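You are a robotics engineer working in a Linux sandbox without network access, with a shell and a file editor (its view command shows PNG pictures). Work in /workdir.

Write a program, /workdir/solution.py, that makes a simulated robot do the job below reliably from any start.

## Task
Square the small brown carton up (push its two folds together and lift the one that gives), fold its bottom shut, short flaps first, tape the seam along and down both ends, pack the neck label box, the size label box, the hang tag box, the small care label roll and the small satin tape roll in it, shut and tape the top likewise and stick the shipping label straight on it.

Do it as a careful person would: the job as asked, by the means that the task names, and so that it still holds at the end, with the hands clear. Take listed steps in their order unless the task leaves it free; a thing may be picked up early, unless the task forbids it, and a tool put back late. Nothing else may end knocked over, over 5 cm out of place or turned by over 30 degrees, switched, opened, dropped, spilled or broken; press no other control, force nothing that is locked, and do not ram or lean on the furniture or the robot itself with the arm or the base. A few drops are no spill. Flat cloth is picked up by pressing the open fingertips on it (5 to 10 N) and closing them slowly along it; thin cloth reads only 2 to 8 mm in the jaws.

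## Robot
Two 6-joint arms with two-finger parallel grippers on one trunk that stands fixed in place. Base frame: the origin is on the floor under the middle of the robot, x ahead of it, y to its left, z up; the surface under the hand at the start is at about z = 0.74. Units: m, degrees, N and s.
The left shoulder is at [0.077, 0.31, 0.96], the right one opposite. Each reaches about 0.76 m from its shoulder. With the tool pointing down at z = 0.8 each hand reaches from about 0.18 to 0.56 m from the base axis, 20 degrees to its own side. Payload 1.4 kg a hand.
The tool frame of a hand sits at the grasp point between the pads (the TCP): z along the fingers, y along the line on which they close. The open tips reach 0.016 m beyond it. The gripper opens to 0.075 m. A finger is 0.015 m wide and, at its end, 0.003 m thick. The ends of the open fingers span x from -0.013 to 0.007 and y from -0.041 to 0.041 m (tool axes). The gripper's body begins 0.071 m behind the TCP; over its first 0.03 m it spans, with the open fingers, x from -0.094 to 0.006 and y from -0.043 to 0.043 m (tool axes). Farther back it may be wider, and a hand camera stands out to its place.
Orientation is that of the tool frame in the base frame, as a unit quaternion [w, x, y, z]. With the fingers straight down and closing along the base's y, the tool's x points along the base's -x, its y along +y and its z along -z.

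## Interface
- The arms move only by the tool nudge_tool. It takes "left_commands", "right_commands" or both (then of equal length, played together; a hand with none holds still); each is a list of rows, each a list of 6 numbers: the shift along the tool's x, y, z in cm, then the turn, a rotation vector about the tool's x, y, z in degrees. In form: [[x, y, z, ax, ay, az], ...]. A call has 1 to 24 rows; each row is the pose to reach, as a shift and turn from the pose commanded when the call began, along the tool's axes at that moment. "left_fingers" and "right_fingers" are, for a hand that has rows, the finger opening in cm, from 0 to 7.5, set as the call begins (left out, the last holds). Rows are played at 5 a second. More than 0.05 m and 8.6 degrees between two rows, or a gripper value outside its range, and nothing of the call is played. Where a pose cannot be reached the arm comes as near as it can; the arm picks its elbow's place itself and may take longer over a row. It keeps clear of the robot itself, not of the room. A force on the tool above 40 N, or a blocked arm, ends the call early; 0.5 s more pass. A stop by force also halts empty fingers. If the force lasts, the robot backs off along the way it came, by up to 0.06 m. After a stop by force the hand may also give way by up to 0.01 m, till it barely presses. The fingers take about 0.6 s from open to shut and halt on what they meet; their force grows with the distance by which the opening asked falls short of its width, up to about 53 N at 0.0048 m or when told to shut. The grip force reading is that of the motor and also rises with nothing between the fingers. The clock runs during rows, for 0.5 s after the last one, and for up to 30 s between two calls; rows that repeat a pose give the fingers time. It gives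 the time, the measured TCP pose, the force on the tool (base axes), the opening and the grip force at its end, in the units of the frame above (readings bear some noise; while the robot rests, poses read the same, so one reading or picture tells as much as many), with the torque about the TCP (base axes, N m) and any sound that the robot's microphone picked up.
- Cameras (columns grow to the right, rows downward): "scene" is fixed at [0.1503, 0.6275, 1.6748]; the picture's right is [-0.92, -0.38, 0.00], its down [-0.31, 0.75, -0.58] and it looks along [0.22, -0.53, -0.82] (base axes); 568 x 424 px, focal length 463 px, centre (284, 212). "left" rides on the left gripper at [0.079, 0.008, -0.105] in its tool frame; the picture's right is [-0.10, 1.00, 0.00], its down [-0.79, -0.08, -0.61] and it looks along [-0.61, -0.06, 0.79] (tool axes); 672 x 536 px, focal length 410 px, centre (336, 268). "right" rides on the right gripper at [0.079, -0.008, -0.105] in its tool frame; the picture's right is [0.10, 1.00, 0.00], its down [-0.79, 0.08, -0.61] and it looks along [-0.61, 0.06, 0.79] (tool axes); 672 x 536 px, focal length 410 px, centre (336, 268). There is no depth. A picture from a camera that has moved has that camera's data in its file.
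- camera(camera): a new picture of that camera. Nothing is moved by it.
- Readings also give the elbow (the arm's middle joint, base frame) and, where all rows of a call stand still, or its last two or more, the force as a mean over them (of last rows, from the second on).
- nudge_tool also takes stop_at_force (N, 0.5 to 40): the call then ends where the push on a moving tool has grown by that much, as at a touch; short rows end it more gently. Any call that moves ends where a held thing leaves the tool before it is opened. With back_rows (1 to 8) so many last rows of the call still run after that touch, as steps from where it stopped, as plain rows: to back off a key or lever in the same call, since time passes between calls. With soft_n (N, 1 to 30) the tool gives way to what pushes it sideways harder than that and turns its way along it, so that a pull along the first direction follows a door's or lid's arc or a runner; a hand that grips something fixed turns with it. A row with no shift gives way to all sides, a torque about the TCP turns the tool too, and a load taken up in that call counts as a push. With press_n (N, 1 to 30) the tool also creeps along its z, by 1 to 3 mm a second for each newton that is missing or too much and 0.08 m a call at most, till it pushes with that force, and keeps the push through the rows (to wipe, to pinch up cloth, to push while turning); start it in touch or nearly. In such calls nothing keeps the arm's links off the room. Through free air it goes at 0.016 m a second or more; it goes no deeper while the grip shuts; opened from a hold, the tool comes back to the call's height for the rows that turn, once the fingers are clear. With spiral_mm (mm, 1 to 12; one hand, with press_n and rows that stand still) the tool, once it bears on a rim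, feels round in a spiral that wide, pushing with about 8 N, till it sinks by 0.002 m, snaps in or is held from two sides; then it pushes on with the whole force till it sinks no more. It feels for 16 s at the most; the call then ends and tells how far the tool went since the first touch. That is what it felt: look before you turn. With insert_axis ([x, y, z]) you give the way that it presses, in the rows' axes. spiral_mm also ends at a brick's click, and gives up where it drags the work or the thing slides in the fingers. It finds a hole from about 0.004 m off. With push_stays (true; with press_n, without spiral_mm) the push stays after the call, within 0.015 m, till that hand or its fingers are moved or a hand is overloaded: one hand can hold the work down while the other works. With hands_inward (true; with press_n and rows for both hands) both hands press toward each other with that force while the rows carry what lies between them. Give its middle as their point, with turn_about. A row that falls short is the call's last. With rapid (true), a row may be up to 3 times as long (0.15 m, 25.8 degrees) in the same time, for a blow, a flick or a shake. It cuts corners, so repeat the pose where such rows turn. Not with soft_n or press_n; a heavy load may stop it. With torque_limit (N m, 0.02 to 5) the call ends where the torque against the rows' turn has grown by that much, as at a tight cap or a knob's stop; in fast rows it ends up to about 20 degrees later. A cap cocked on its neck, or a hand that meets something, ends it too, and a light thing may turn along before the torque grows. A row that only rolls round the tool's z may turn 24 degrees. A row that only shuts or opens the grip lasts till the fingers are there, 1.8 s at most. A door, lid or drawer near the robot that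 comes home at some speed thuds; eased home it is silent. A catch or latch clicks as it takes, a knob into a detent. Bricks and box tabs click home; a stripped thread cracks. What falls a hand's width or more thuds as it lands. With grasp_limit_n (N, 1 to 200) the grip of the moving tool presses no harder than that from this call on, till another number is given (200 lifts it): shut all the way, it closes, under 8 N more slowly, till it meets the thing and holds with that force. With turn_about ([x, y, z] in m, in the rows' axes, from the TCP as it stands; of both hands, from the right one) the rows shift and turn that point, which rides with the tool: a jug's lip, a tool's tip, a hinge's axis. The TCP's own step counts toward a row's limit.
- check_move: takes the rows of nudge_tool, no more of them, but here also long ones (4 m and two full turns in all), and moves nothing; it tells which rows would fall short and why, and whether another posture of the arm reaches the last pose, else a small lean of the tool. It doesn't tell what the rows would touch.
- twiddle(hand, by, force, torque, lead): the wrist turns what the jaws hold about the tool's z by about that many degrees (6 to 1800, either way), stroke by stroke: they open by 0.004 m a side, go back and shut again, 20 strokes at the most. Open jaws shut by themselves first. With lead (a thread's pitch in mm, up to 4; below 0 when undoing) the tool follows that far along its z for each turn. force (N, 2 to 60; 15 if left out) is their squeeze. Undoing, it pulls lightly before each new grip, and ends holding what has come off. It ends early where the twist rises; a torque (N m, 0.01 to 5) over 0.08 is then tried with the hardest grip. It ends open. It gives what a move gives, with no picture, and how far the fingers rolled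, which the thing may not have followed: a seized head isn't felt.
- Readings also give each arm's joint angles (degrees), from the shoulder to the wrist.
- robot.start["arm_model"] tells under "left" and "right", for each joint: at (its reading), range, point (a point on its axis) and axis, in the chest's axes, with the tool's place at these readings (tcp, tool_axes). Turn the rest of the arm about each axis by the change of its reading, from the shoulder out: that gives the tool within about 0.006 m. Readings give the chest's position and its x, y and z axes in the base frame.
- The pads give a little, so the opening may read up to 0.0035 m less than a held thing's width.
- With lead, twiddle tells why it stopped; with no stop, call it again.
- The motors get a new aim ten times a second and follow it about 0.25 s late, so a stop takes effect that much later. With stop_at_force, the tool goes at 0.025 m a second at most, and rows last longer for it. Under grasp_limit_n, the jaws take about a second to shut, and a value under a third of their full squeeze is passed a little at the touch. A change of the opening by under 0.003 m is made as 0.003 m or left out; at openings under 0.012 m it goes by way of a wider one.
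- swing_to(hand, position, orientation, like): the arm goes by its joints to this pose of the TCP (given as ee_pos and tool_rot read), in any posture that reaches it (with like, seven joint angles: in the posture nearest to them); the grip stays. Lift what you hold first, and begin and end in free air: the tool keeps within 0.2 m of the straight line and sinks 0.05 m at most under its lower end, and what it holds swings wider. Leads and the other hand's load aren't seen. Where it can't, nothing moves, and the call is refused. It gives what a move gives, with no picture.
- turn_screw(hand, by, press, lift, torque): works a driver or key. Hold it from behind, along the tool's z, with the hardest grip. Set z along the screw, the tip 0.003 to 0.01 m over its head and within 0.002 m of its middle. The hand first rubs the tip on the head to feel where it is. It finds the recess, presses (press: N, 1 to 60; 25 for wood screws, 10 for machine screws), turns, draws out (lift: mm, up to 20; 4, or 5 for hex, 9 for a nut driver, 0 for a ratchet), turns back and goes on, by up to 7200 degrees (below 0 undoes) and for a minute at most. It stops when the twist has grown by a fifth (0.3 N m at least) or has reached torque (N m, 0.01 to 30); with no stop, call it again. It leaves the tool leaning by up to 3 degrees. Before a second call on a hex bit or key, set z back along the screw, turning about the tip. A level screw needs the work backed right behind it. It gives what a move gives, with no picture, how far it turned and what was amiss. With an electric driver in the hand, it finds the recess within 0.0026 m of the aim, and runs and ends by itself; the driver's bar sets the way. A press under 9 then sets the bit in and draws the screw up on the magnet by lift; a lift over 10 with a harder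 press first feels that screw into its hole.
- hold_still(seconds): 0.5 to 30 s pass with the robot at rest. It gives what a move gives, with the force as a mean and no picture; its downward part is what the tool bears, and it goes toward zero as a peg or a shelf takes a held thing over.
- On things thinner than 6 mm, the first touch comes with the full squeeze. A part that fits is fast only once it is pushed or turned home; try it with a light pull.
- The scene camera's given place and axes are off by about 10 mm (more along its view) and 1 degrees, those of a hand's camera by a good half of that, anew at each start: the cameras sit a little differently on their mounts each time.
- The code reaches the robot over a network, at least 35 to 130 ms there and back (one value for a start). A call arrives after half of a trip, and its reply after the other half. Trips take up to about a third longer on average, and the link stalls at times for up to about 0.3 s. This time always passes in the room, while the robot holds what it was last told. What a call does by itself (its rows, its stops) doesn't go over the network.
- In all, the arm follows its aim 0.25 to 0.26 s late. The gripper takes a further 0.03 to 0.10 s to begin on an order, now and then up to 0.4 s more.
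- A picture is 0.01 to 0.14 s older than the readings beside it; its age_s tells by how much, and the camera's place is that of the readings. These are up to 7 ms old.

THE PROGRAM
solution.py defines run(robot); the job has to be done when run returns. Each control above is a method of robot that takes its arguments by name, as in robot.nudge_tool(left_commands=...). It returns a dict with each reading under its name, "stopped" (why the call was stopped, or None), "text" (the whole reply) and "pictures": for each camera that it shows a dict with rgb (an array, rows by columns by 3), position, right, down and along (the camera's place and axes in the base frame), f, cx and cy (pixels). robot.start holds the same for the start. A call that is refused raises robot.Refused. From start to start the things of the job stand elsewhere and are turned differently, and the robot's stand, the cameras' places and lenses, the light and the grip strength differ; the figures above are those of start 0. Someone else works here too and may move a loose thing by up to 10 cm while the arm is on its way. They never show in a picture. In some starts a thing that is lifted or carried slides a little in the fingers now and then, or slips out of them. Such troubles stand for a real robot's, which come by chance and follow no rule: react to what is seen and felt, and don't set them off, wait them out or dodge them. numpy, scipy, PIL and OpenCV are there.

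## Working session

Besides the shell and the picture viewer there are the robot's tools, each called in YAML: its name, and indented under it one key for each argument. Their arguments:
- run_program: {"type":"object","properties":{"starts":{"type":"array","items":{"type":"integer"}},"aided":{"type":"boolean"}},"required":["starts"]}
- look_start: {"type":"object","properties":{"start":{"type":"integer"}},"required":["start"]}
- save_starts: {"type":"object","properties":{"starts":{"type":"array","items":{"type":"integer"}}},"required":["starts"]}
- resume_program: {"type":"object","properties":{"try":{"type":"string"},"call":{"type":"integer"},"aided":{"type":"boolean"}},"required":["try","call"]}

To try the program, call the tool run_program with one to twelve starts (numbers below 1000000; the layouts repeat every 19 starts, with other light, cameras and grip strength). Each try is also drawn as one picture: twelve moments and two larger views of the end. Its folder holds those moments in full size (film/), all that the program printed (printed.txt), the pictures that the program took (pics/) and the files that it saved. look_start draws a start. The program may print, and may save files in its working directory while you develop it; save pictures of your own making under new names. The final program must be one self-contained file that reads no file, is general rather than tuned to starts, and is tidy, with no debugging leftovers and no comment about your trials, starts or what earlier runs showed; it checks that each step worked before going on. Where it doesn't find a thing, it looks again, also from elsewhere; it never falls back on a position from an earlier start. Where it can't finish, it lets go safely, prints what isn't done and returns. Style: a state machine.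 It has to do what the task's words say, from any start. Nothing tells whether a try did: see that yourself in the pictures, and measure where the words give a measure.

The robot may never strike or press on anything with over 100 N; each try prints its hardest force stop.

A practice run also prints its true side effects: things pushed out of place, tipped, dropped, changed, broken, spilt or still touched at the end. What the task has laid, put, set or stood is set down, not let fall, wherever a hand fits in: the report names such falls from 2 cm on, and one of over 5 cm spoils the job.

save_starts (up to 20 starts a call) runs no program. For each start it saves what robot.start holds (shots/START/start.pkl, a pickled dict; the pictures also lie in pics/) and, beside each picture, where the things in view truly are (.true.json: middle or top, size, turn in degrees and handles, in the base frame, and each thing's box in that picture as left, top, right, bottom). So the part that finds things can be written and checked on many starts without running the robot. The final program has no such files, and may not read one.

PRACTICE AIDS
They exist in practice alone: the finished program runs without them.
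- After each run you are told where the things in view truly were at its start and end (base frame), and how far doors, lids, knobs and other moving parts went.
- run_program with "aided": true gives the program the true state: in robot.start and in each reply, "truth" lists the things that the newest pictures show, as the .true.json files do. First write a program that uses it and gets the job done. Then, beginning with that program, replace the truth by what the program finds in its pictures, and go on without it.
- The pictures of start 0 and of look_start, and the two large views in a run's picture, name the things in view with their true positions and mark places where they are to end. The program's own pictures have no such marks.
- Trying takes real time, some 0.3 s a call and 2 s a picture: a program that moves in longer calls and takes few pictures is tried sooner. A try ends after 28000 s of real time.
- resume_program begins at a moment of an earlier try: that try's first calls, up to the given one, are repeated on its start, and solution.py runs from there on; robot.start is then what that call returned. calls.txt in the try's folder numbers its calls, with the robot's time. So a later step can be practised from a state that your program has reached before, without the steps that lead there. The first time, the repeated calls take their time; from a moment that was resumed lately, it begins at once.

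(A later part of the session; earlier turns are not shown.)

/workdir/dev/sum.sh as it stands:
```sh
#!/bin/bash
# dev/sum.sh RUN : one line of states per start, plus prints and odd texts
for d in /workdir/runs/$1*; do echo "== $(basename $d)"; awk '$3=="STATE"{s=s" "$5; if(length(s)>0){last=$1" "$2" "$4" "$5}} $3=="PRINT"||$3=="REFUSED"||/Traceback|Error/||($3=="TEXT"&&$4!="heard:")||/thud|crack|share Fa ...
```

run_program:
  starts: [1,2,4,6,8,12,13,17]
  aided: true

```text
start 1: the program ran to its end; ended at 857 s after 451 calls; force stops 0; side effects: ship tags on the floor; ship tags was dropped, not set down; picture: runs/077_start1/film.png
truly, at the start (base frame, m): small brown carton middle [0.26, -0.195, 0.742], turned -116.0 degrees; neck label box middle [0.318, 0.024, 0.757], turned 42.0 degrees; small brown carton inside top [0.219, -0.175, 0.818], turned -116.0 degrees; size label box middle [0.423, 0.1, 0.755], turned 9.0 degrees; hang tag box middle [0.432, -0.31, 0.758], turned -178.0 degrees; small care label roll middle [0.555, -0.107, 0.756], turned -15.0 degrees; small satin tape roll middle [0.511, -0.24, 0.756], turned -67.0 degrees; shipping label middle [0.194, -0.531, 0.815], turned -156.0 degrees; small brown carton back top flap middle [0.275, -0.368, 0.751], turned to 0.0 degrees (shut 90.0, open 0.0); small brown carton back wall middle [0.195, -0.33, 0.751], turned to 178.0 degrees (shut 90.0, open 0.0); label feeder middle [0.208, -0.561, 0.777], turned -156.0 degrees; small brown carton left bottom flap middle [0.198, -0.126, 0.748], turned to 0.0 degrees (shut 90.0, open 0.0); small brown carton left wall middle [0.275, -0.163, 0.748], turned to 2.0 degrees (shut 90.0, open 0.0); small brown carton front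 bottom flap middle [0.18, -0.156, 0.742], turned to 0.0 degrees (shut 90.0, open 0.0); small brown carton front top flap middle [0.34, -0.233, 0.742], turned to 0.0 degrees (shut 90.0, open 0.0); small brown carton back bottom flap middle [0.115, -0.291, 0.751], turned to 0.0 degrees (shut 90.0, open 0.0)
truly, at the end (base frame, m): small brown carton middle [0.46, 0.0, 0.792], turned -98.0 degrees; neck label box middle [0.371, -0.043, 0.764], turned -96.0 degrees; small brown carton inside top [0.384, 0.01, 0.748], turned -98.0 degrees; size label box middle [0.372, -0.053, 0.796], turned 82.0 degrees; small care label roll middle [0.596, -0.096, 0.756], turned -57.0 degrees; small satin tape roll middle [0.599, -0.214, 0.756], turned -141.0 degrees; shipping label middle [0.194, -0.531, 0.815], turned -156.0 degrees; small brown carton left top flap middle [0.399, 0.119, 0.877], turned to -0.7 degrees (shut 90.0, open 0.0); label feeder middle [0.208, -0.561, 0.777], turned -156.0 degrees; small brown carton left wall middle [0.399, 0.118, 0.792], turned to 87.4 degrees (shut 90.0, open 0.0); small brown carton back top flap middle [0.307, 0.014, 0.881], turned to 0.3 degrees (shut 90.0, open 0.0); leaflet middle [0.574, -0.437, 0.873], turned -132.0 degrees; small brown carton right top flap middle [0.369, -0.103, 0.877], turned to 0.8 degrees (shut 90.0, open 0.0); small brown carton left bottom flap middle [0.395, 0.08, 0.746], turned to 89.8 degrees (shut 90.0, open 0.0); small brown carton front top flap middle [0.46, 0.0, 0.881], turned to 0.5 degrees (shut 90.0, open 0.0); small brown carton back wall middle [0.307, 0.014, 0.792], turned to 92.6 degrees (shut 90.0, open 0.0)
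truly, parts that move: small brown carton back top flap turns from 90 (shut) to 0 (open) degrees: 0 at the start, -0.1 to 1.7 on the way, 0.3 at the end; small brown carton back wall turns from 90 (shut) to 0 (open) degrees: 178 at the start, 45 to 178 on the way, 92.6 at the end; small brown carton left bottom flap turns from 90 (shut) to 0 (open) degrees: 0 at the start, -0.3 to 107.8 on the way, 89.8 at the end; small brown carton left wall turns from 90 (shut) to 0 (open) degrees: 2 at the start, 2 to 135 on the way, 87.4 at the end; small brown carton front bottom flap turns from 90 (shut) to 0 (open) degrees: 0 at the start, 0 to 90.3 on the way, 90.1 at the end; small brown carton front top flap turns from 90 (shut) to 0 (open) degrees: 0 at the start, -0.8 to 1.8 on the way, 0.5 at the end; small brown carton back bottom flap turns from 90 (shut) to 0 (open) degrees: 0 at the start, -14.2 to 90.3 on the way, 90.1 at the end; small brown carton left top flap turns from 90 (shut) to 0 (open) degrees: 0 at the start, -0.8 to 0 on the way, -0.7 at the end
154 there is no better place for the hang tag box yet
154 there is no better place for the care label roll yet
154 there is no better place for the satin tape roll yet
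647 pack: the hang tag box is not where it was
723 pack: a move was stopped (stopped in row 7 (left hand): the held thing left the tool; the commanded pose is now the measured one)
789 pack: the hang tag box was not found
853 pack: the hang tag box was not found
end 37 review_turn 2

start 2: the program ran to its end; ended at 1087 s after 635 calls; force stops 0; side effects: none; picture: runs/077_start2/film.png
truly, at the start (base frame, m): small brown carton middle [0.458, 0.011, 0.742], turned -100.0 degrees; neck label box middle [0.515, 0.242, 0.757], turned 44.0 degrees; small brown carton inside top [0.414, 0.019, 0.818], turned -100.0 degrees; size label box middle [0.348, 0.349, 0.755], turned -109.0 degrees; hang tag box middle [0.474, 0.443, 0.758], turned 141.0 degrees; small care label roll middle [0.388, 0.227, 0.756], turned -144.0 degrees; small satin tape roll middle [0.627, 0.275, 0.756], turned -70.0 degrees; shipping label middle [0.703, -0.262, 0.815], turned -77.0 degrees; small brown carton back bottom flap middle [0.344, -0.12, 0.751], turned to 0.0 degrees (shut 90.0, open 0.0); small brown carton front bottom flap middle [0.37, 0.027, 0.742], turned to 0.0 degrees (shut 90.0, open 0.0); small brown carton left bottom flap middle [0.38, 0.061, 0.748], turned to 0.0 degrees (shut 90.0, open 0.0); small brown carton back wall middle [0.431, -0.136, 0.751], turned to 178.0 degrees (shut 90.0, open 0.0); small brown carton left wall middle [0.464, 0.046, 0.748], turned to 2.0 degrees (shut 90.0, open 0.0); small brown carton back top flap middle [0.519, -0.152, 0.751], turned to 0.0 degrees (shut 90.0, open 0.0); small brown carton front top flap middle [0.545, -0.004, 0.742], turned to 0.0 degrees (shut 90.0, open 0.0); small brown carton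 left top flap middle [0.547, 0.031, 0.748], turned to 0.0 degrees (shut 90.0, open 0.0)
truly, at the end (base frame, m): small brown carton middle [0.466, 0.035, 0.792], turned -44.0 degrees; shipping label middle [0.439, 0.008, 0.845], turned 47.0 degrees; red tape gun middle [0.469, -0.446, 0.769], turned 10.0 degrees; small brown carton back wall middle [0.364, -0.081, 0.792], turned to 92.6 degrees (shut 90.0, open 0.0); small brown carton back top flap middle [0.391, -0.053, 0.843], turned to 89.9 degrees (shut 90.0, open 0.0); small brown carton right top flap middle [0.467, -0.075, 0.839], turned to 89.7 degrees (shut 90.0, open 0.0); small brown carton left wall middle [0.334, 0.054, 0.792], turned to 87.4 degrees (shut 90.0, open 0.0); small brown carton right wall middle [0.496, -0.101, 0.792], turned to 87.4 degrees (shut 90.0, open 0.0); small brown carton left top flap middle [0.363, 0.029, 0.839], turned to 89.7 degrees (shut 90.0, open 0.0)
truly, parts that move: small brown carton back bottom flap turns from 90 (shut) to 0 (open) degrees: 0 at the start, -13.5 to 90.3 on the way, 90 at the end; small brown carton front bottom flap turns from 90 (shut) to 0 (open) degrees: 0 at the start, 0 to 90.3 on the way, 90 at the end; small brown carton left bottom flap turns from 90 (shut) to 0 (open) degrees: 0 at the start, -0.4 to 105.7 on the way, 89.7 at the end; small brown carton back wall turns from 90 (shut) to 0 (open) degrees: 178 at the start, 45 to 178 on the way, 92.6 at the end; small brown carton left wall turns from 90 (shut) to 0 (open) degrees: 2 at the start, 2 to 135 on the way, 87.4 at the end; small brown carton back top flap turns from 90 (shut) to 0 (open) degrees: 0 at the start, -0.2 to 90.3 on the way, 89.9 at the end; small brown carton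 front top flap turns from 90 (shut) to 0 (open) degrees: 0 at the start, -1.9 to 90.3 on the way, 89.9 at the end; small brown carton left top flap turns from 90 (shut) to 0 (open) degrees: 0 at the start, -1.3 to 99.3 on the way, 89.7 at the end
988 stick_label: the shipping label was not found
end 51 None 6

start 4: the program ran to its end; ended at 1128 s after 663 calls; force stops 0; side effects: none; picture: runs/077_start4/film.png
truly, at the start (base frame, m): small brown carton middle [0.296, 0.101, 0.742], turned -68.0 degrees; small brown carton inside top [0.254, 0.085, 0.818], turned -68.0 degrees; size label box middle [0.303, 0.369, 0.755], turned -107.0 degrees; hang tag box middle [0.455, 0.343, 0.758], turned -160.0 degrees; small care label roll middle [0.424, 0.496, 0.756], turned 71.0 degrees; small satin tape roll middle [0.554, 0.179, 0.756], turned 5.0 degrees; shipping label middle [0.551, -0.241, 0.815], turned -111.0 degrees; small brown carton back bottom flap middle [0.268, -0.071, 0.751], turned to 0.0 degrees (shut 90.0, open 0.0); small brown carton front bottom flap middle [0.213, 0.068, 0.742], turned to 0.0 degrees (shut 90.0, open 0.0); small brown carton back wall middle [0.351, -0.038, 0.751], turned to 178.0 degrees (shut 90.0, open 0.0); small brown carton left bottom flap middle [0.204, 0.103, 0.748], turned to 0.0 degrees (shut 90.0, open 0.0); small brown carton left wall middle [0.283, 0.134, 0.748], turned to 2.0 degrees (shut 90.0, open 0.0); small brown carton right bottom flap middle [0.285, -0.102, 0.744], turned to -0.0 degrees (shut 90.0, open 0.0); small brown carton right wall middle [0.364, -0.071, 0.744], turned to 2.0 degrees (shut 90.0, open 0.0); small brown carton back top flap middle [0.434, -0.006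, 0.751], turned to 0.0 degrees (shut 90.0, open 0.0); small brown carton front top flap middle [0.378, 0.134, 0.742], turned to 0.0 degrees (shut 90.0, open 0.0)
truly, at the end (base frame, m): small brown carton middle [0.453, 0.044, 0.792], turned -44.0 degrees; neck label box middle [0.439, -0.057, 0.764], turned -42.0 degrees; size label box middle [0.448, -0.058, 0.796], turned 140.0 degrees; hang tag box middle [0.371, 0.01, 0.765], turned 135.0 degrees; small care label roll middle [0.397, -0.017, 0.798], turned -2.0 degrees; shipping label middle [0.551, -0.241, 0.815], turned -111.0 degrees; red tape gun middle [0.332, -0.462, 0.769], turned 42.0 degrees; label feeder middle [0.582, -0.253, 0.777], turned -111.0 degrees; small brown carton left wall middle [0.321, 0.064, 0.792], turned to 87.4 degrees (shut 90.0, open 0.0); small brown carton left top flap middle [0.35, 0.039, 0.839], turned to 90.0 degrees (shut 90.0, open 0.0); small brown carton back wall middle [0.351, -0.071, 0.792], turned to 92.6 degrees (shut 90.0, open 0.0)
truly, parts that move: small brown carton back bottom flap turns from 90 (shut) to 0 (open) degrees: 0 at the start, -14.3 to 90.3 on the way, 90 at the end; small brown carton front bottom flap turns from 90 (shut) to 0 (open) degrees: 0 at the start, 0 to 90.3 on the way, 90 at the end; small brown carton back wall turns from 90 (shut) to 0 (open) degrees: 178 at the start, 45 to 178 on the way, 92.6 at the end; small brown carton left bottom flap turns from 90 (shut) to 0 (open) degrees: 0 at the start, -0.1 to 105.4 on the way, 89.7 at the end; small brown carton left wall turns from 90 (shut) to 0 (open) degrees: 2 at the start, 2 to 135 on the way, 87.4 at the end; small brown carton right bottom flap turns from 90 (shut)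 to 0 (open) degrees: -0 at the start, -0.4 to 115.5 on the way, 89.7 at the end; small brown carton right wall turns from 90 (shut) to 0 (open) degrees: 2 at the start, 2 to 135 on the way, 87.4 at the end; small brown carton back top flap turns from 90 (shut) to 0 (open) degrees: 0 at the start, -1.2 to 90.3 on the way, 90.2 at the end
466 check_tape: tape is missing toward the left end
568 check_tape: tape is missing toward the right end
594 tape: a move was stopped (stopped in row 9 (right hand): the held thing left the tool; the commanded pose is now the measured one)
1125 tape: the tape broke on the way
end 52 review_flaps 3

start 6: the program ran to its end; ended at 275 s after 164 calls; force stops 0; side effects: none; picture: runs/077_start6/film.png
truly, at the start (base frame, m): small brown carton middle [0.339, 0.008, 0.742], turned -123.0 degrees; neck label box middle [0.41, 0.203, 0.757], turned -78.0 degrees; small brown carton inside top [0.302, 0.033, 0.818], turned -123.0 degrees; size label box middle [0.212, 0.432, 0.755], turned -60.0 degrees; hang tag box middle [0.427, 0.453, 0.758], turned -14.0 degrees; small care label roll middle [0.389, 0.331, 0.756], turned -14.0 degrees; small satin tape roll middle [0.252, 0.277, 0.756], turned 135.0 degrees; shipping label middle [0.502, -0.223, 0.815], turned -92.0 degrees; small brown carton front bottom flap middle [0.265, 0.057, 0.742], turned to 0.0 degrees (shut 90.0, open 0.0); small brown carton left bottom flap middle [0.287, 0.084, 0.748], turned to 0.0 degrees (shut 90.0, open 0.0); small brown carton left wall middle [0.359, 0.038, 0.748], turned to 2.0 degrees (shut 90.0, open 0.0); small brown carton back bottom flap middle [0.183, -0.069, 0.751], turned to 0.0 degrees (shut 90.0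, open 0.0); small brown carton back wall middle [0.258, -0.117, 0.751], turned to 178.0 degrees (shut 90.0, open 0.0); small brown carton front top flap middle [0.414, -0.04, 0.742], turned to 0.0 degrees (shut 90.0, open 0.0); small brown carton left top flap middle [0.43, -0.008, 0.748], turned to 0.0 degrees (shut 90.0, open 0.0); small brown carton back top flap middle [0.332, -0.166, 0.751], turned to 0.0 degrees (shut 90.0, open 0.0)
truly, at the end (base frame, m): small brown carton middle [0.432, 0.131, 0.742], turned -93.0 degrees; neck label box middle [0.303, 0.398, 0.757], turned 81.0 degrees; small brown carton inside top [0.387, 0.134, 0.818], turned -93.0 degrees; size label box middle [0.212, 0.432, 0.755], turned -60.0 degrees; hang tag box middle [0.427, 0.453, 0.758], turned -14.0 degrees; small care label roll middle [0.389, 0.331, 0.756], turned -14.0 degrees; small satin tape roll middle [0.307, 0.5, 0.756], turned 179.0 degrees; shipping label middle [0.502, -0.223, 0.815], turned -92.0 degrees; small brown carton left wall middle [0.434, 0.167, 0.748], turned to 2.0 degrees (shut 90.0, open 0.0); small brown carton back wall middle [0.425, -0.018, 0.751], turned to 178.0 degrees (shut 90.0, open 0.0); small brown carton left bottom flap middle [0.349, 0.171, 0.748], turned to 0.0 degrees (shut 90.0, open 0.0); small brown carton left top flap middle [0.519, 0.162, 0.748], turned to 0.0 degrees (shut 90.0, open 0.0); small brown carton back top flap middle [0.513, -0.023, 0.751], turned to 0.3 degrees (shut 90.0, open 0.0); small brown carton back bottom flap middle [0.336, -0.014, 0.751], turned to 0.1 degrees (shut 90.0, open 0.0); small brown carton front bottom flap middle [0.343, 0.136, 0.742], turned to 0.1 degrees (shut 90.0, open 0.0);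 label feeder middle [0.535, -0.224, 0.777], turned -92.0 degrees
truly, parts that move: small brown carton front bottom flap turns from 90 (shut) to 0 (open) degrees: 0 at the start, 0 to 0.1 on the way, 0.1 at the end; small brown carton left bottom flap turns from 90 (shut) to 0 (open) degrees: 0 at the start, 0 to 0 on the way, 0 at the end; small brown carton left wall turns from 90 (shut) to 0 (open) degrees: 2 at the start, 2 to 6.6 on the way, 2 at the end; small brown carton back bottom flap turns from 90 (shut) to 0 (open) degrees: 0 at the start, 0 to 0.1 on the way, 0.1 at the end; small brown carton back wall turns from 90 (shut) to 0 (open) degrees: 178 at the start, 173.4 to 178 on the way, 178 at the end; small brown carton front top flap turns from 90 (shut) to 0 (open) degrees: 0 at the start, 0 to 0.1 on the way, 0.1 at the end; small brown carton left top flap turns from 90 (shut) to 0 (open) degrees: 0 at the start, 0 to 0 on the way, 0 at the end; small brown carton back top flap turns from 90 (shut) to 0 (open) degrees: 0 at the start, 0 to 0.6 on the way, 0.3 at the end
169 square_up: a move was stopped (stopped in row 4 (right hand): the arm was blocked (hand on something outside); the commanded pose is now the measured one)
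208 square_up: a move was stopped (stopped in row 4 (right hand): the arm was blocked (hand on something outside); the commanded pose is now the measured one)
233 square_up: a move was stopped (stopped in row 4 (right hand): the arm was blocked (hand on something outside); the commanded pose is now the measured one)
272 square_up: a move was stopped (stopped in row 4 (right hand): the arm was blocked (hand on something outside); the commanded pose is now the measured one)
end 18 review_tube 0

start 8: the program ran to its end; ended at 481 s after 244 calls; force stops 0; side effects: ship carton front bottom is still touched; picture: runs/077_start8/film.png
truly, at the start (base frame, m): small brown carton middle [0.472, -0.066, 0.742], turned -94.0 degrees; neck label box middle [0.448, 0.207, 0.757], turned -88.0 degrees; small brown carton inside top [0.427, -0.062, 0.818], turned -94.0 degrees; size label box middle [0.697, 0.232, 0.755], turned 112.0 degrees; hang tag box middle [0.726, -0.075, 0.758], turned 53.0 degrees; small care label roll middle [0.528, 0.102, 0.756], turned 179.0 degrees; small satin tape roll middle [0.64, 0.057, 0.756], turned 59.0 degrees; shipping label middle [0.786, -0.368, 0.815], turned -92.0 degrees; small brown carton back bottom flap middle [0.372, -0.208, 0.751], turned to 0.0 degrees (shut 90.0, open 0.0); small brown carton front bottom flap middle [0.383, -0.059, 0.742], turned to 0.0 degrees (shut 90.0, open 0.0); small brown carton left bottom flap middle [0.39, -0.024, 0.748], turned to 0.0 degrees (shut 90.0, open 0.0); small brown carton back wall middle [0.46, -0.215, 0.751], turned to 178.0 degrees (shut 90.0, open 0.0); small brown carton left wall middle [0.474, -0.031, 0.748], turned to 2.0 degrees (shut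 90.0, open 0.0); small brown carton back top flap middle [0.549, -0.222, 0.751], turned to 0.0 degrees (shut 90.0, open 0.0); small brown carton front top flap middle [0.56, -0.073, 0.742], turned to 0.0 degrees (shut 90.0, open 0.0); small brown carton left top flap middle [0.559, -0.037, 0.748], turned to 0.0 degrees (shut 90.0, open 0.0)
truly, at the end (base frame, m): small brown carton middle [0.373, -0.064, 0.866], turned -43.0 degrees; neck label box middle [0.445, 0.318, 0.757], turned 3.0 degrees; small brown carton inside top [0.426, -0.008, 0.911], turned -43.0 degrees; size label box middle [0.686, 0.243, 0.755], turned 172.0 degrees; hang tag box middle [0.69, -0.1, 0.758], turned 29.0 degrees; small care label roll middle [0.546, 0.323, 0.756], turned -161.0 degrees; small satin tape roll middle [0.548, 0.423, 0.756], turned 95.0 degrees; shipping label middle [0.786, -0.368, 0.815], turned -92.0 degrees; small brown carton front bottom flap middle [0.395, -0.041, 0.939], turned to 54.7 degrees (shut 90.0, open 0.0); small brown carton left bottom flap middle [0.374, 0.04, 0.914], turned to 88.7 degrees (shut 90.0, open 0.0); small brown carton back bottom flap middle [0.462, 0.022, 0.94], turned to 52.9 degrees (shut 90.0, open 0.0); small brown carton left wall middle [0.347, 0.067, 0.866], turned to 87.8 degrees (shut 90.0, open 0.0); small brown carton right bottom flap middle [0.483, -0.06, 0.914], turned to 88.7 degrees (shut 90.0, open 0.0); small brown carton back wall middle [0.483, 0.044, 0.866], turned to 92.2 degrees (shut 90.0, open 0.0); small brown carton right wall middle [0.51, -0.087, 0.866], turned to 87.8 degrees (shut 90.0, open 0.0); small brown carton left top flap middle [0.347, 0.067, 0.782], turned to -1.0 degrees (shut 90.0, open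 0.0)
truly, parts that move: small brown carton back bottom flap turns from 90 (shut) to 0 (open) degrees: 0 at the start, -12.7 to 90.3 on the way, 52.9 at the end; small brown carton front bottom flap turns from 90 (shut) to 0 (open) degrees: 0 at the start, 0 to 90.3 on the way, 54.7 at the end; small brown carton left bottom flap turns from 90 (shut) to 0 (open) degrees: 0 at the start, -0.4 to 104.6 on the way, 88.7 at the end; small brown carton back wall turns from 90 (shut) to 0 (open) degrees: 178 at the start, 45 to 178 on the way, 92.2 at the end; small brown carton left wall turns from 90 (shut) to 0 (open) degrees: 2 at the start, 2 to 135 on the way, 87.8 at the end; small brown carton back top flap turns from 90 (shut) to 0 (open) degrees: 0 at the start, -0.5 to 1 on the way, -0.5 at the end; small brown carton front top flap turns from 90 (shut) to 0 (open) degrees: 0 at the start, -2.7 to 1 on the way, -0.6 at the end; small brown carton left top flap turns from 90 (shut) to 0 (open) degrees: 0 at the start, -1.1 to 0 on the way, -1 at the end
178 clear_space: the care label roll is not where it was
356 park_gun: no free way was found
368 park_gun: no free way was found
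470 tape: no free way was found
end 26 review_flaps 1

start 12: the program ran to its end; ended at 559 s after 335 calls; force stops 0; side effects: none; picture: runs/077_start12/film.png
truly, at the start (base frame, m): small brown carton middle [0.323, 0.005, 0.742], turned -71.0 degrees; neck label box middle [0.346, 0.199, 0.757], turned 178.0 degrees; small brown carton inside top [0.281, -0.01, 0.818], turned -71.0 degrees; size label box middle [0.284, 0.325, 0.755], turned 1.0 degrees; hang tag box middle [0.265, 0.418, 0.758], turned 157.0 degrees; small care label roll middle [0.53, 0.146, 0.756], turned 29.0 degrees; small satin tape roll middle [0.44, 0.352, 0.756], turned -160.0 degrees; shipping label middle [0.514, -0.287, 0.815], turned -72.0 degrees; small brown carton left bottom flap middle [0.231, 0.01, 0.748], turned to 0.0 degrees (shut 90.0, open 0.0); small brown carton front bottom flap middle [0.239, -0.024, 0.742], turned to 0.0 degrees (shut 90.0, open 0.0); small brown carton left wall middle [0.311, 0.038, 0.748], turned to 2.0 degrees (shut 90.0, open 0.0); small brown carton back bottom flap middle [0.289, -0.166, 0.751], turned to 0.0 degrees (shut 90.0, open 0.0); small brown carton back wall middle [0.373, -0.136, 0.751], turned to 178.0 degrees (shut 90.0, open 0.0); small brown carton left top flap middle [0.391, 0.067, 0.748], turned to 0.0 degrees (shut 90.0, open 0.0); small brown carton front top flap middle [0.407, 0.035, 0.742], turned to 0.0 degrees (shut 90.0, open 0.0); small brown carton back top flap middle [0.456, -0.107, 0.751], turned to 0.0 degrees (shut 90.0, open 0.0)
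truly, at the end (base frame, m): small brown carton middle [0.371, -0.048, 0.866], turned -40.0 degrees; small brown carton inside top [0.42, 0.011, 0.911], turned -40.0 degrees; size label box middle [0.284, 0.325, 0.755], turned 1.0 degrees; hang tag box middle [0.265, 0.418, 0.758], turned 157.0 degrees; small care label roll middle [0.518, 0.365, 0.756], turned 56.0 degrees; small satin tape roll middle [0.44, 0.353, 0.756], turned -160.0 degrees; shipping label middle [0.514, -0.287, 0.815], turned -72.0 degrees; small brown carton right bottom flap middle [0.48, -0.037, 0.913], turned to 89.9 degrees (shut 90.0, open 0.0); small brown carton right wall middle [0.509, -0.062, 0.866], turned to 87.4 degrees (shut 90.0, open 0.0); small brown carton front bottom flap middle [0.395, -0.019, 0.917], turned to 90.2 degrees (shut 90.0, open 0.0); small brown carton left bottom flap middle [0.365, 0.055, 0.913], turned to 89.9 degrees (shut 90.0, open 0.0); small brown carton back bottom flap middle [0.45, 0.037, 0.917], turned to 90.2 degrees (shut 90.0, open 0.0); small brown carton left wall middle [0.337, 0.08, 0.866], turned to 87.4 degrees (shut 90.0, open 0.0); small brown carton right top flap middle [0.508, -0.062, 0.782], turned to 0.8 degrees (shut 90.0, open 0.0); small brown carton back wall middle [0.474, 0.066, 0.866], turned to 92.6 degrees (shut 90.0, open 0.0); small brown carton front top flap middle [0.372, -0.048, 0.778], turned to 0.9 degrees (shut 90.0, open 0.0)
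truly, parts that move: small brown carton left bottom flap turns from 90 (shut) to 0 (open) degrees: 0 at the start, -0.6 to 103.6 on the way, 89.9 at the end; small brown carton front bottom flap turns from 90 (shut) to 0 (open) degrees: 0 at the start, 0 to 90.3 on the way, 90.2 at the end; small brown carton left wall turns from 90 (shut) to 0 (open) degrees: 2 at the start, 2 to 135 on the way, 87.4 at the end; small brown carton back bottom flap turns from 90 (shut) to 0 (open) degrees: 0 at the start, -14 to 90.3 on the way, 90.2 at the end; small brown carton back wall turns from 90 (shut) to 0 (open) degrees: 178 at the start, 45 to 178 on the way, 92.6 at the end; small brown carton left top flap turns from 90 (shut) to 0 (open) degrees: 0 at the start, -1.3 to 0 on the way, -1.1 at the end; small brown carton front top flap turns from 90 (shut) to 0 (open) degrees: 0 at the start, 0 to 1.6 on the way, 0.9 at the end; small brown carton back top flap turns from 90 (shut) to 0 (open) degrees: 0 at the start, 0 to 1.3 on the way, 0.4 at the end
166 square_up: a move was stopped (stopped in row 4 (right hand): the arm was blocked (hand on something outside); the commanded pose is now the measured one)
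210 square_up: a move was stopped (stopped in row 4 (right hand): the arm was blocked (hand on something outside); the commanded pose is now the measured one)
233 square_up: a move was stopped (stopped in row 4 (right hand): the arm was blocked (hand on something outside); the commanded pose is now the measured one)
555 check_tape: tape is missing toward the right end
end 31 review_flaps 1

start 13: the program ran to its end; ended at 933 s after 492 calls; force stops 0; side effects: none; picture: runs/077_start13/film.png
truly, at the start (base frame, m): neck label box middle [0.485, 0.262, 0.757], turned 143.0 degrees; small brown carton inside top [0.445, 0.051, 0.818], turned -122.0 degrees; size label box middle [0.506, 0.419, 0.755], turned 114.0 degrees; hang tag box middle [0.628, 0.239, 0.758], turned 171.0 degrees; small care label roll middle [0.674, 0.095, 0.756], turned -109.0 degrees; small satin tape roll middle [0.366, 0.339, 0.756], turned 92.0 degrees; shipping label middle [0.698, -0.251, 0.815], turned -104.0 degrees; small brown carton back bottom flap middle [0.328, -0.053, 0.751], turned to 0.0 degrees (shut 90.0, open 0.0); small brown carton right bottom flap middle [0.313, -0.085, 0.744], turned to -0.0 degrees (shut 90.0, open 0.0); small brown carton back wall middle [0.404, -0.1, 0.751], turned to 178.0 degrees (shut 90.0, open 0.0); small brown carton right wall middle [0.385, -0.13, 0.744], turned to 2.0 degrees (shut 90.0, open 0.0); small brown carton front bottom flap middle [0.407, 0.074, 0.742], turned to 0.0 degrees (shut 90.0, open 0.0); small brown carton left bottom flap middle [0.429, 0.102, 0.748], turned to 0.0 degrees (shut 90.0, open 0.0); small brown carton back top flap middle [0.479, -0.147, 0.751], turned to 0.0 degrees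 (shut 90.0, open 0.0); small brown carton left wall middle [0.501, 0.057, 0.748], turned to 2.0 degrees (shut 90.0, open 0.0); small brown carton right top flap middle [0.457, -0.175, 0.744], turned to -0.0 degrees (shut 90.0, open 0.0)
truly, at the end (base frame, m): small brown carton middle [0.468, 0.007, 0.792], turned -66.0 degrees; shipping label middle [0.435, -0.011, 0.845], turned 24.0 degrees; small brown carton right top flap middle [0.427, -0.095, 0.839], turned to 89.8 degrees (shut 90.0, open 0.0); small brown carton right wall middle [0.444, -0.129, 0.792], turned to 87.5 degrees (shut 90.0, open 0.0); red tape gun middle [0.58, -0.456, 0.769], turned 14.0 degrees; small brown carton left wall middle [0.353, 0.076, 0.792], turned to 87.5 degrees (shut 90.0, open 0.0); small brown carton back top flap middle [0.365, -0.045, 0.843], turned to 90.0 degrees (shut 90.0, open 0.0); small brown carton back wall middle [0.33, -0.061, 0.792], turned to 92.5 degrees (shut 90.0, open 0.0); small brown carton left top flap middle [0.37, 0.041, 0.839], turned to 89.8 degrees (shut 90.0, open 0.0)
truly, parts that move: small brown carton back bottom flap turns from 90 (shut) to 0 (open) degrees: 0 at the start, -11.8 to 90.3 on the way, 90 at the end; small brown carton right bottom flap turns from 90 (shut) to 0 (open) degrees: -0 at the start, -0.1 to 114.8 on the way, 89.7 at the end; small brown carton back wall turns from 90 (shut) to 0 (open) degrees: 178 at the start, 45 to 178 on the way, 92.5 at the end; small brown carton right wall turns from 90 (shut) to 0 (open) degrees: 2 at the start, 2 to 135 on the way, 87.5 at the end; small brown carton front bottom flap turns from 90 (shut) to 0 (open) degrees: 0 at the start, 0 to 90.3 on the way, 90 at the end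; small brown carton left bottom flap turns from 90 (shut) to 0 (open) degrees: 0 at the start, -0.1 to 104.2 on the way, 89.7 at the end; small brown carton back top flap turns from 90 (shut) to 0 (open) degrees: 0 at the start, -0.1 to 90.3 on the way, 90 at the end; small brown carton left wall turns from 90 (shut) to 0 (open) degrees: 2 at the start, 2 to 135 on the way, 87.5 at the end
end 50 None 6

start 17: the program ran to its end; ended at 582 s after 405 calls; force stops 0; side effects: none; picture: runs/077_start17/film.png
truly, at the start (base frame, m): small brown carton middle [0.385, 0.005, 0.742], turned -64.0 degrees; neck label box middle [0.358, 0.337, 0.757], turned -123.0 degrees; small brown carton inside top [0.345, -0.015, 0.818], turned -64.0 degrees; size label box middle [0.224, 0.212, 0.755], turned -110.0 degrees; hang tag box middle [0.329, 0.198, 0.758], turned -53.0 degrees; small care label roll middle [0.574, 0.1, 0.756], turned -126.0 degrees; small satin tape roll middle [0.436, 0.224, 0.756], turned -14.0 degrees; shipping label middle [0.522, -0.364, 0.815], turned -112.0 degrees; small brown carton left bottom flap middle [0.294, -0.001, 0.748], turned to 0.0 degrees (shut 90.0, open 0.0); small brown carton front bottom flap middle [0.305, -0.034, 0.742], turned to 0.0 degrees (shut 90.0, open 0.0); small brown carton left wall middle [0.37, 0.036, 0.748], turned to 2.0 degrees (shut 90.0, open 0.0); small brown carton left top flap middle [0.446, 0.074, 0.748], turned to 0.0 degrees (shut 90.0, open 0.0); small brown carton back bottom flap middle [0.371, -0.169, 0.751], turned to 0.0 degrees (shut 90.0, open 0.0); small brown carton front top flap middle [0.465, 0.044, 0.742], turned to 0.0 degrees (shut 90.0, open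 0.0); small brown carton right bottom flap middle [0.39, -0.199, 0.744], turned to -0.0 degrees (shut 90.0, open 0.0); small brown carton back wall middle [0.451, -0.13, 0.751], turned to 178.0 degrees (shut 90.0, open 0.0)
truly, at the end (base frame, m): small brown carton middle [0.354, -0.077, 0.866], turned -42.0 degrees; neck label box middle [0.358, 0.337, 0.757], turned -123.0 degrees; small brown carton inside top [0.405, -0.021, 0.911], turned -42.0 degrees; size label box middle [0.224, 0.212, 0.755], turned -110.0 degrees; hang tag box middle [0.267, 0.378, 0.758], turned 51.0 degrees; small care label roll middle [0.55, 0.285, 0.756], turned -106.0 degrees; small satin tape roll middle [0.49, 0.365, 0.756], turned 9.0 degrees; shipping label middle [0.522, -0.364, 0.815], turned -112.0 degrees; small brown carton right bottom flap middle [0.462, -0.071, 0.92], turned to 80.4 degrees (shut 90.0, open 0.0); small brown carton front bottom flap middle [0.354, -0.077, 0.955], turned to -0.3 degrees (shut 90.0, open 0.0); small brown carton back bottom flap middle [0.455, 0.03, 0.955], turned to 10.1 degrees (shut 90.0, open 0.0); small brown carton right wall middle [0.489, -0.097, 0.866], turned to 88.9 degrees (shut 90.0, open 0.0); small brown carton left bottom flap middle [0.35, 0.03, 0.927], turned to 68.7 degrees (shut 90.0, open 0.0); small brown carton back wall middle [0.459, 0.035, 0.866], turned to 91.1 degrees (shut 90.0, open 0.0); small brown carton left wall middle [0.324, 0.054, 0.866], turned to 88.9 degrees (shut 90.0, open 0.0); small brown carton right top flap middle [0.489, -0.096, 0.782], turned to 1.0 degrees (shut 90.0, open 0.0)
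truly, parts that move: small brown carton left bottom flap turns from 90 (shut) to 0 (open) degrees: 0 at the start, -0.2 to 98.1 on the way, 68.7 at the end; small brown carton front bottom flap turns from 90 (shut) to 0 (open) degrees: 0 at the start, -0.3 to 0.1 on the way, -0.3 at the end; small brown carton left wall turns from 90 (shut) to 0 (open) degrees: 2 at the start, 2 to 135 on the way, 88.9 at the end; small brown carton left top flap turns from 90 (shut) to 0 (open) degrees: 0 at the start, -1 to 0 on the way, -0.9 at the end; small brown carton back bottom flap turns from 90 (shut) to 0 (open) degrees: 0 at the start, -14.1 to 35.2 on the way, 10.1 at the end; small brown carton front top flap turns from 90 (shut) to 0 (open) degrees: 0 at the start, 0 to 1.9 on the way, 1.3 at the end; small brown carton right bottom flap turns from 90 (shut) to 0 (open) degrees: -0 at the start, -0.4 to 114.7 on the way, 80.4 at the end; small brown carton back wall turns from 90 (shut) to 0 (open) degrees: 178 at the start, 45 to 178 on the way, 91.1 at the end
184 survey: the shipping label was not found
340 clear_space: the satin tape roll is not where it was
553 fold_far_flap: the far flap did not fold
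578 fold_short_flaps: the right flap did not fold
end 22 review_flaps 1
```

```bash
cd /workdir; cp -r src tmp/src_077; dev/sum.sh 077 | cut -c1-200
```

```text
== 077_start1
  [96 154 4 clear_space]  96   154 PRINT there is no better place for the hang tag box yet
  [96 154 4 clear_space]  96   154 PRINT there is no better place for the care label roll yet
  [96 154 4 clear_space]  96   154 PRINT there is no better place for the satin tape roll yet
  [287 540 23 review_turn] 292   547     share False pic 78
  [334 633 29 pack] 340   647 PRINT pack: the hang tag box is not where it was
  [366 696 32 pack] 375   721   TEXT heard: thud
  [366 696 32 pack] 375   721   TEXT stopped in row 7 (left hand): the held thing left the tool; the commanded pose is now the measured one
  [366 696 32 pack] 377   723 PRINT pack: a move was stopped (stopped in row 7 (left hand): the held thing left the tool; the commanded pose is now the measured one)
  [383 732 34 pack] 413   789 PRINT pack: the hang tag box was not found
  [419 798 36 pack] 448   853 PRINT pack: the hang tag box was not found
  last: 451 857 37 review_turn | 451 857
== 077_start12
  [102 151 6 square_up] 109   164   TEXT stopped in row 4 (right hand): the arm was blocked (hand on something outside); the commanded pose is now the measured one
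  [102 151 6 square_up] 111   166 PRINT square_up: a move was stopped (stopped in row 4 (right hand): the arm was blocked (hand on something outside); the commanded pose is now the measured one)
  [135 195 10 square_up] 142   209   TEXT stopped in row 4 (right hand): the arm was blocked (hand on something outside); the commanded pose is now the measured one
  [135 195 10 square_up] 144   210 PRINT square_up: a move was stopped (stopped in row 4 (right hand): the arm was blocked (hand on something outside); the commanded pose is now the measured one)
  [153 220 13 square_up] 159   232   TEXT stopped in row 4 (right hand): the arm was blocked (hand on something outside); the commanded pose is now the measured one
  [153 220 13 square_up] 161   233 PRINT square_up: a move was stopped (stopped in row 4 (right hand): the arm was blocked (hand on something outside); the commanded pose is now the measured one)
  [321 542 30 check_tape] 332   555     share False pic 87
  [321 542 30 check_tape] 332   555 PRINT check_tape: tape is missing toward the right end
  last: 335 559 31 review_flaps | 335 559
== 077_start13
  [249 465 22 review_turn] 254   472     share False pic 65
  last: 491 927 49 withdraw | 492 933
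== 077_start17
  [0 0 0 survey] 156   184 PRINT survey: the shipping label was not found
  [276 338 4 clear_space] 278   340 PRINT clear_space: the satin tape roll is not where it was
  [383 537 19 fold_far_flap] 390   553 PRINT fold_far_flap: the far flap did not fold
  [396 560 21 fold_short_flaps] 402   578 PRINT fold_short_flaps: the right flap did not fold
  last: 405 582 22 review_flaps | 405 582
== 077_start2
  [309 518 22 review_turn] 322   539     share False pic 92
  [510 906 44 stick_label] 580   988 PRINT stick_label: the shipping label was not found
  last: 634 1082 50 withdraw | 635 1087
== 077_start4
  [254 451 20 check_tape] 268   466     share False pic 71
  [254 451 20 check_tape] 268   466 PRINT check_tape: tape is missing toward the left end
  [312 541 23 check_tape] 344   568     share False pic 92
  [312 541 23 check_tape] 344   568 PRINT check_tape: tape is missing toward the right end
  [357 579 25 tape] 364   592   TEXT stopped in row 9 (right hand): the held thing left the tool; the commanded pose is now the measured one
  [357 579 25 tape] 366   594 PRINT tape: a move was stopped (stopped in row 9 (right hand): the held thing left the tool; the commanded pose is now the measured one)
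  [465 740 31 review_turn] 477   751     share False pic 130
  [631 1056 51 tape] 660  1125 PRINT tape: the tape broke on the way
  last: 663 1128 52 review_flaps | 663 1128
== 077_start6
  [86 156 6 square_up]  92   168   TEXT stopped in row 4 (right hand): the arm was blocked (hand on something outside); the commanded pose is now the measured one
  [86 156 6 square_up]  94   169 PRINT square_up: a move was stopped (stopped in row 4 (right hand): the arm was blocked (hand on something outside); the commanded pose is now the measured one)
  [111 194 10 square_up] 117   206   TEXT stopped in row 4 (right hand): the arm was blocked (hand on something outside); the commanded pose is now the measured one
  [111 194 10 square_up] 119   208 PRINT square_up: a move was stopped (stopped in row 4 (right hand): the arm was blocked (hand on something outside); the commanded pose is now the measured one)
  [128 218 13 square_up] 134   231   TEXT stopped in row 4 (right hand): the arm was blocked (hand on something outside); the commanded pose is now the measured one
  [128 218 13 square_up] 136   233 PRINT square_up: a move was stopped (stopped in row 4 (right hand): the arm was blocked (hand on something outside); the commanded pose is now the measured one)
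  [153 259 17 square_up] 159   270   TEXT stopped in row 4 (right hand): the arm was blocked (hand on something outside); the commanded pose is now the measured one
  [153 259 17 square_up] 161   272 PRINT square_up: a move was stopped (stopped in row 4 (right hand): the arm was blocked (hand on something outside); the commanded pose is now the measured one)
  last: 164 275 18 review_tube | 164 275
== 077_start8
  [102 172 5 clear_space] 106   178 PRINT clear_space: the care label roll is not where it was
  [194 356 19 park_gun] 194   356 PRINT park_gun: no free way was found
  [197 368 20 park_gun] 197   368 PRINT park_gun: no free way was found
  [239 466 25 tape] 241   470 PRINT tape: no free way was found
  last: 244 481 26 review_flaps | 244 481
```

View /workdir/runs/077_start13/film.png

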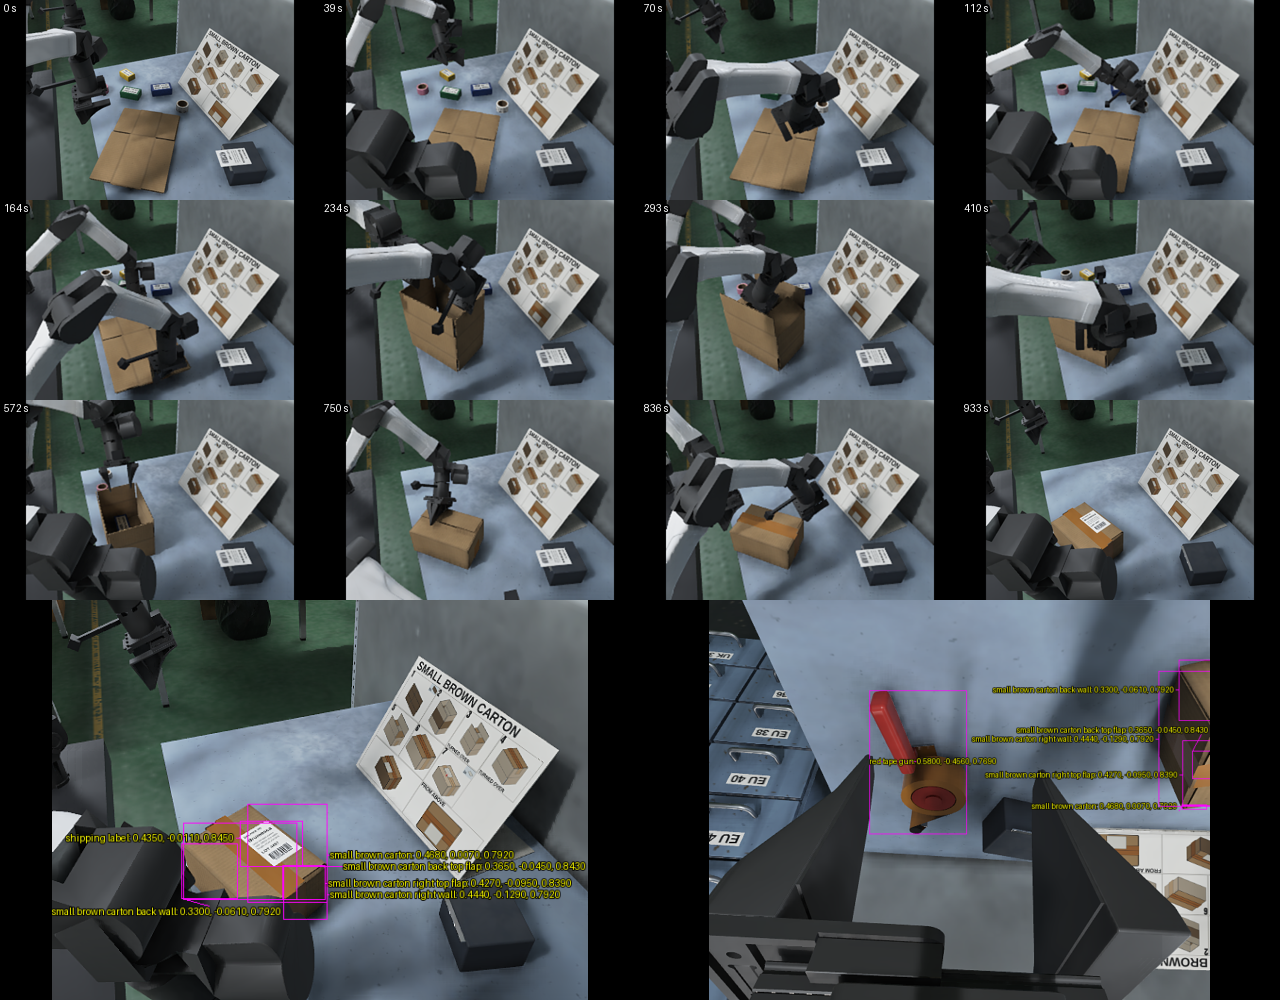

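```bash
cd /workdir && awk '$1>=84 && $1<=100' runs/077_start6/log.txt | cut -c1-220; echo; awk '$1>=100 && $1<=112' runs/077_start12/log.txt | cut -c1-220;  echo; awk '$1>=160 && $1<=185' runs/077_start12/log.txt | grep -A16 "square_up$" | cut -c1-200; echo;  grep -A14 "STATE.*square_up" runs/077_start4/log.txt | cut -c1-200; grep -A14 "STATE.*square_up" runs/077_start13/log.txt | cut -c1-200
```

```text
 84   156   drag_blank/look/sight/inspect/shoot/travel:[2279] L lag(1,1,1) R lag(0,0,-4) | err (16,7,0) 2 tilt 0 b0 l0 f0
 86   156     fit q0.96 carton (454,154) -1.6 lying w2 n0 f0 r0 l0 | err (2,3,0) 1 tilt 0 r0 b0 l0 f0 [ov16]
 86   156 STATE 6 square_up
 87   160   square_up/travel:[2300] L lag(-1,1,-3) R lag(-1,3,-3) | err (2,3,0) 1 tilt 0 W2 r0 l0
 88   161   square_up:[2301] L lag(-5,-0,3) F[1, 0, 6] w0.0 R lag(-4,-0,0) F[1, 0, 5] w0.0 | err (2,3,0) 1 tilt 0 W2 r0 l0
 89   162   square_up:[2302] L lag(-6,0,2) F[0, 0, 10] w0.0 R lag(-4,-1,-0) F[2, 0, 8] w0.0 | err (2,3,0) 1 tilt 0 W2 r0 l0
 90   163   square_up:[2311] L lag(-4,-4,0) F[6, 4, -2] w0.0 R lag(-4,-0,-0) F[-11, -9, 3] w0.0 | err (1,2,0) 1 tilt 0 W2 l0 r0 b0
 91   166   square_up:[2312] L lag(-6,-10,0) F[10, 27, -2] w0.0 R lag(-4,8,1) F[-10, -31, 2] w0.0 | err (2,2,0) 1 tilt 0 W2 l0 r0 b0
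 92   168   TEXT stopped in row 4 (right hand): the arm was blocked (hand on something outside); the commanded pose is now the measured one
 94   169   square_up:[2316] L lag(0,0,-0) F[0, 0, 0] w0.0 R lag(0,0,0) F[0, 0, 1] w0.0 | err (2,2,0) 1 tilt 0 W2 l0 r0 f0
 94   169 PRINT square_up: a move was stopped (stopped in row 4 (right hand): the arm was blocked (hand on something outside); the commanded pose is now the measured one)
 95   170   let_go:[] L lag(1,-5,2) F[2, -1, 0] w14.9 R lag(0,-1,0) F[0, -1, -1] w15.0 | err (2,-16,0) 1 tilt 0 W2 r0 l0 b0
 96   171   let_go/lift:[] L lag(4,-3,1) F[-1, 0, -3] w15.0 | err (2,-16,0) 1 tilt 0 r0 W2 b0 l0
 97   173   let_go/lift:[] R lag(3,-1,-0) F[-1, 0, -4] w15.0 | err (2,-16,0) 1 tilt 0 W2 r0 l0
 97   173 STATE 7 review_tube
 98   178   review_tube/look/sight/inspect/shoot/travel:[2328] L lag(-1,-1,-2) R lag(-2,1,-1) | err (2,-16,0) 1 tilt 0 b0 r0 f0 l0
100   178     fit q0.92 carton (454,135) -0.9 lying w2 n0 f0 r0 l0 | err (1,3,0) 0 tilt 0 b0 f0 l0 W2 [ov17]
100   178 STATE 8 drag_blank

102   151     fit q0.95 carton (449,85) -3.0 lying w2 n0 f0 r0 l0 | err (-1,-1,0) -0 tilt 0 b0 f0 l0 W2 [ov14]
102   151 STATE 6 square_up
104   157   square_up/travel:[2300] L lag(-2,-1,-3) R lag(-1,-0,-1) | err (-1,-1,0) -0 tilt 0 W2 l0 b0 f0
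105   158   square_up:[2301] L lag(-4,-0,-1) F[2, 0, 5] w0.0 R lag(-5,-1,-1) F[1, 0, 6] w0.0 | err (-1,-1,0) -0 tilt 0 W2 l0 b0 f0
106   159   square_up:[2302] L lag(-4,0,-1) F[2, 1, 9] w0.0 R lag(-5,-0,-1) F[0, 1, 8] w0.0 | err (-1,-1,0) -0 tilt 0 W2 l0 b0 f0
107   160   square_up:[2311] L lag(-4,8,-1) F[-4, 6, 7] w0.0 R lag(-2,8,-0) F[-8, -4, 3] w0.0 | err (-1,6,0) 1 tilt 0 W2 l0 b0 f0
108   163   square_up:[2312] L lag(-4,-9,1) F[-7, 24, 4] w0.0 R lag(-2,15,0) F[-6, -24, 2] w0.0 | err (-1,6,0) 1 tilt 0 W2 l0 b0 f0
109   164   TEXT stopped in row 4 (right hand): the arm was blocked (hand on something outside); the commanded pose is now the measured one
111   166   square_up:[2316] L lag(0,0,0) F[-2, 0, 0] w0.0 R lag(0,0,0) F[0, 0, 0] w0.0 | err (-1,6,0) 1 tilt 0 W2 l0 b0 f0
111   166 PRINT square_up: a move was stopped (stopped in row 4 (right hand): the arm was blocked (hand on something outside); the commanded pose is now the measured one)
112   167   let_go:[] L lag(-0,-6,1) F[1, 0, 0] w14.9 R lag(0,-1,0) F[-2, 0, -1] w15.0 | err (-2,-12,0) 1 tilt 0 W2 l0 b0 f0

185   262 STATE 17 square_up

129   180 STATE 7 square_up
130   185   square_up/travel:[2300] L lag(0,-1,-1) R lag(0,-1,-1) | err (-6,-3,0) -1 tilt 0 W2 r0 l0 b0 f0
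131   186   square_up:[2301] L lag(-4,-1,-0) F[0, 1, 5] w0.0 R lag(-4,-0,0) F[1, 0, 6] w0.0 | err (-6,-3,0) -1 tilt 0 W2 r0 l0 b0 f0
132   188   square_up:[2302] L lag(-4,-0,-1) F[1, 1, 8] w0.0 R lag(-4,-0,-0) F[3, 1, 8] w0.0 | err (-6,-3,0) -1 tilt 0 W2 r0 l0 b0 f0
133   189   square_up:[2311] L lag(-4,2,0) F[3, 3, 0] w0.0 R lag(-3,8,-1) F[-7, -5, 2] w0.0 | err (-5,5,0) -1 tilt 0 W2 l0 r0 f0 b0
134   191   square_up:[2312] L lag(-6,-5,1) F[8, 24, -1] w0.0 R lag(-3,16,-0) F[-6, -27, 2] w0.0 | err (-5,5,0) -1 tilt 0 W2 l0 r0 f0 b0
135   192   square_up:[2316] L lag(-6,-6,1) F[8, 24, 0] w0.0 R lag(-1,15,-3) F[-3, -24, -3] w0.0 | err (-5,4,0) 0 tilt 0 W7 l0 r0 f0 b0
136   194   square_up:[2316] L lag(-5,-4,1) F[9, 20, 0] w0.0 R lag(-1,13,1) F[8, -12, 0] w0.0 | err (-5,4,0) 0 tilt 0 W14 l0 r0 b0 f0
137   195   square_up:[2316] L lag(-5,-0,-0) F[-5, 7, 5] w0.0 R lag(2,7,-2) F[-2, -5, -4] w0.0 | err (-4,3,1) 0 tilt 1 W22 l0 r0 b0 f0
138   198   square_up:[2316] L lag(-5,1,-0) F[-10, 2, 4] w0.0 R lag(-2,-21,-4) F[-1, -8, -3] w0.0 | err (-5,5,16) 0 tilt 8 W22 l0 r0 f0 b0
139   202   square_up:[2316] L lag(-5,1,2) F[-12, -1, 7] w0.0 R lag(-1,3,2) F[-11, -9, 0] w0.0 | err (-3,5,2) 0 tilt 1 W111 l0 r0 f0 b0
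141   208   square_up:[2321] R lag(-3,-0,-2) F[1, 1, 2] w0.0 | err (-4,5,0) 0 tilt 0 W53 l0 r0 f0 b0
142   210   square_up:[2322] L lag(4,1,-0) F[-11, -6, 3] w0.0 R lag(-0,-1,-2) F[10, 2, -1] w0.0 | err (-4,5,0) 0 tilt 0 W53 l0 r0 f0
142   210 STATE 8 review_tube
143   215   review_tube/look/sight/inspect/shoot/travel:[2328] L lag(2,-6,1) R lag(-1,1,-1) | err (-4,5,0) 0 tilt 0 b0 r0 l0 W53 f0
 90   151 STATE 6 square_up
 91   155   square_up/travel:[2300] L lag(-2,-1,-1) R lag(-4,2,-3) | err (-9,-2,0) 0 tilt 0 W2 r0 l0 b0
 92   156   square_up:[2301] L lag(-8,1,-0) F[1, 1, 6] w0.0 R lag(-4,0,-0) F[2, 0, 4] w0.0 | err (-9,-2,0) 0 tilt 0 W2 r0 l0 b0
 93   157   square_up:[2302] L lag(-7,2,-1) F[-3, 2, 10] w0.0 R lag(-4,0,-0) F[-1, 0, 9] w0.0 | err (-9,-2,0) 0 tilt 0 W2 r0 l0 b0
 94   158   square_up:[2311] L lag(-4,-1,0) F[-7, 4, 3] w0.0 R lag(-2,3,1) F[-10, -5, 2] w0.0 | err (-9,3,0) 0 tilt 0 W2 r0 l0 b0
 95   161   square_up:[2312] L lag(-5,-8,2) F[-10, 27, 3] w0.0 R lag(-2,10,0) F[-7, -26, 3] w0.0 | err (-9,3,0) 0 tilt 0 W2 r0 l0 b0
 96   162   square_up:[2316] L lag(-5,-8,1) F[-10, 26, 3] w0.0 R lag(0,10,-1) F[-1, -23, -3] w0.0 | err (-9,2,0) 1 tilt 0 W8 r0 l0 b0
 97   164   square_up:[2316] L lag(-5,-8,1) F[-6, 20, 4] w0.0 R lag(1,9,2) F[0, -14, -2] w0.0 | err (-9,2,0) 1 tilt 0 W15 l0 r0 b0
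 98   165   square_up:[2316] L lag(-4,-4,1) F[9, 3, 0] w0.0 R lag(-0,4,-1) F[-2, -6, -4] w0.0 | err (-9,2,0) 0 tilt 0 W23 l0 r0 b0
 99   168   square_up:[2316] L lag(-4,-1,0) F[0, 0, 5] w0.0 R lag(1,-21,-1) F[-1, -7, -3] w0.0 | err (-8,3,13) 1 tilt 7 W26 l0 r0 b0
100   172   square_up:[2316] L lag(-3,-1,2) F[-10, 1, 6] w0.0 R lag(-3,5,1) F[1, -3, 4] w0.0 | err (-8,4,2) 1 tilt 1 W112 r0 l0 f0
102   178   square_up:[2321] R lag(-2,-1,-1) F[0, 1, 3] w0.0 | err (-8,3,0) 1 tilt 0 W55 l0 r0 f0
103   180   square_up:[2322] L lag(1,-1,-2) F[0, -1, -4] w0.0 R lag(-1,-1,-4) F[-1, 0, -5] w0.0 | err (-8,3,0) 1 tilt 0 W55 l0 r0
103   180 STATE 7 review_tube
104   184   review_tube/look/sight/inspect/shoot/travel:[2328] L lag(-2,-1,-3) R lag(-1,-0,-1) | err (-8,3,0) 1 tilt 0 b0 r0 W55 l0
```

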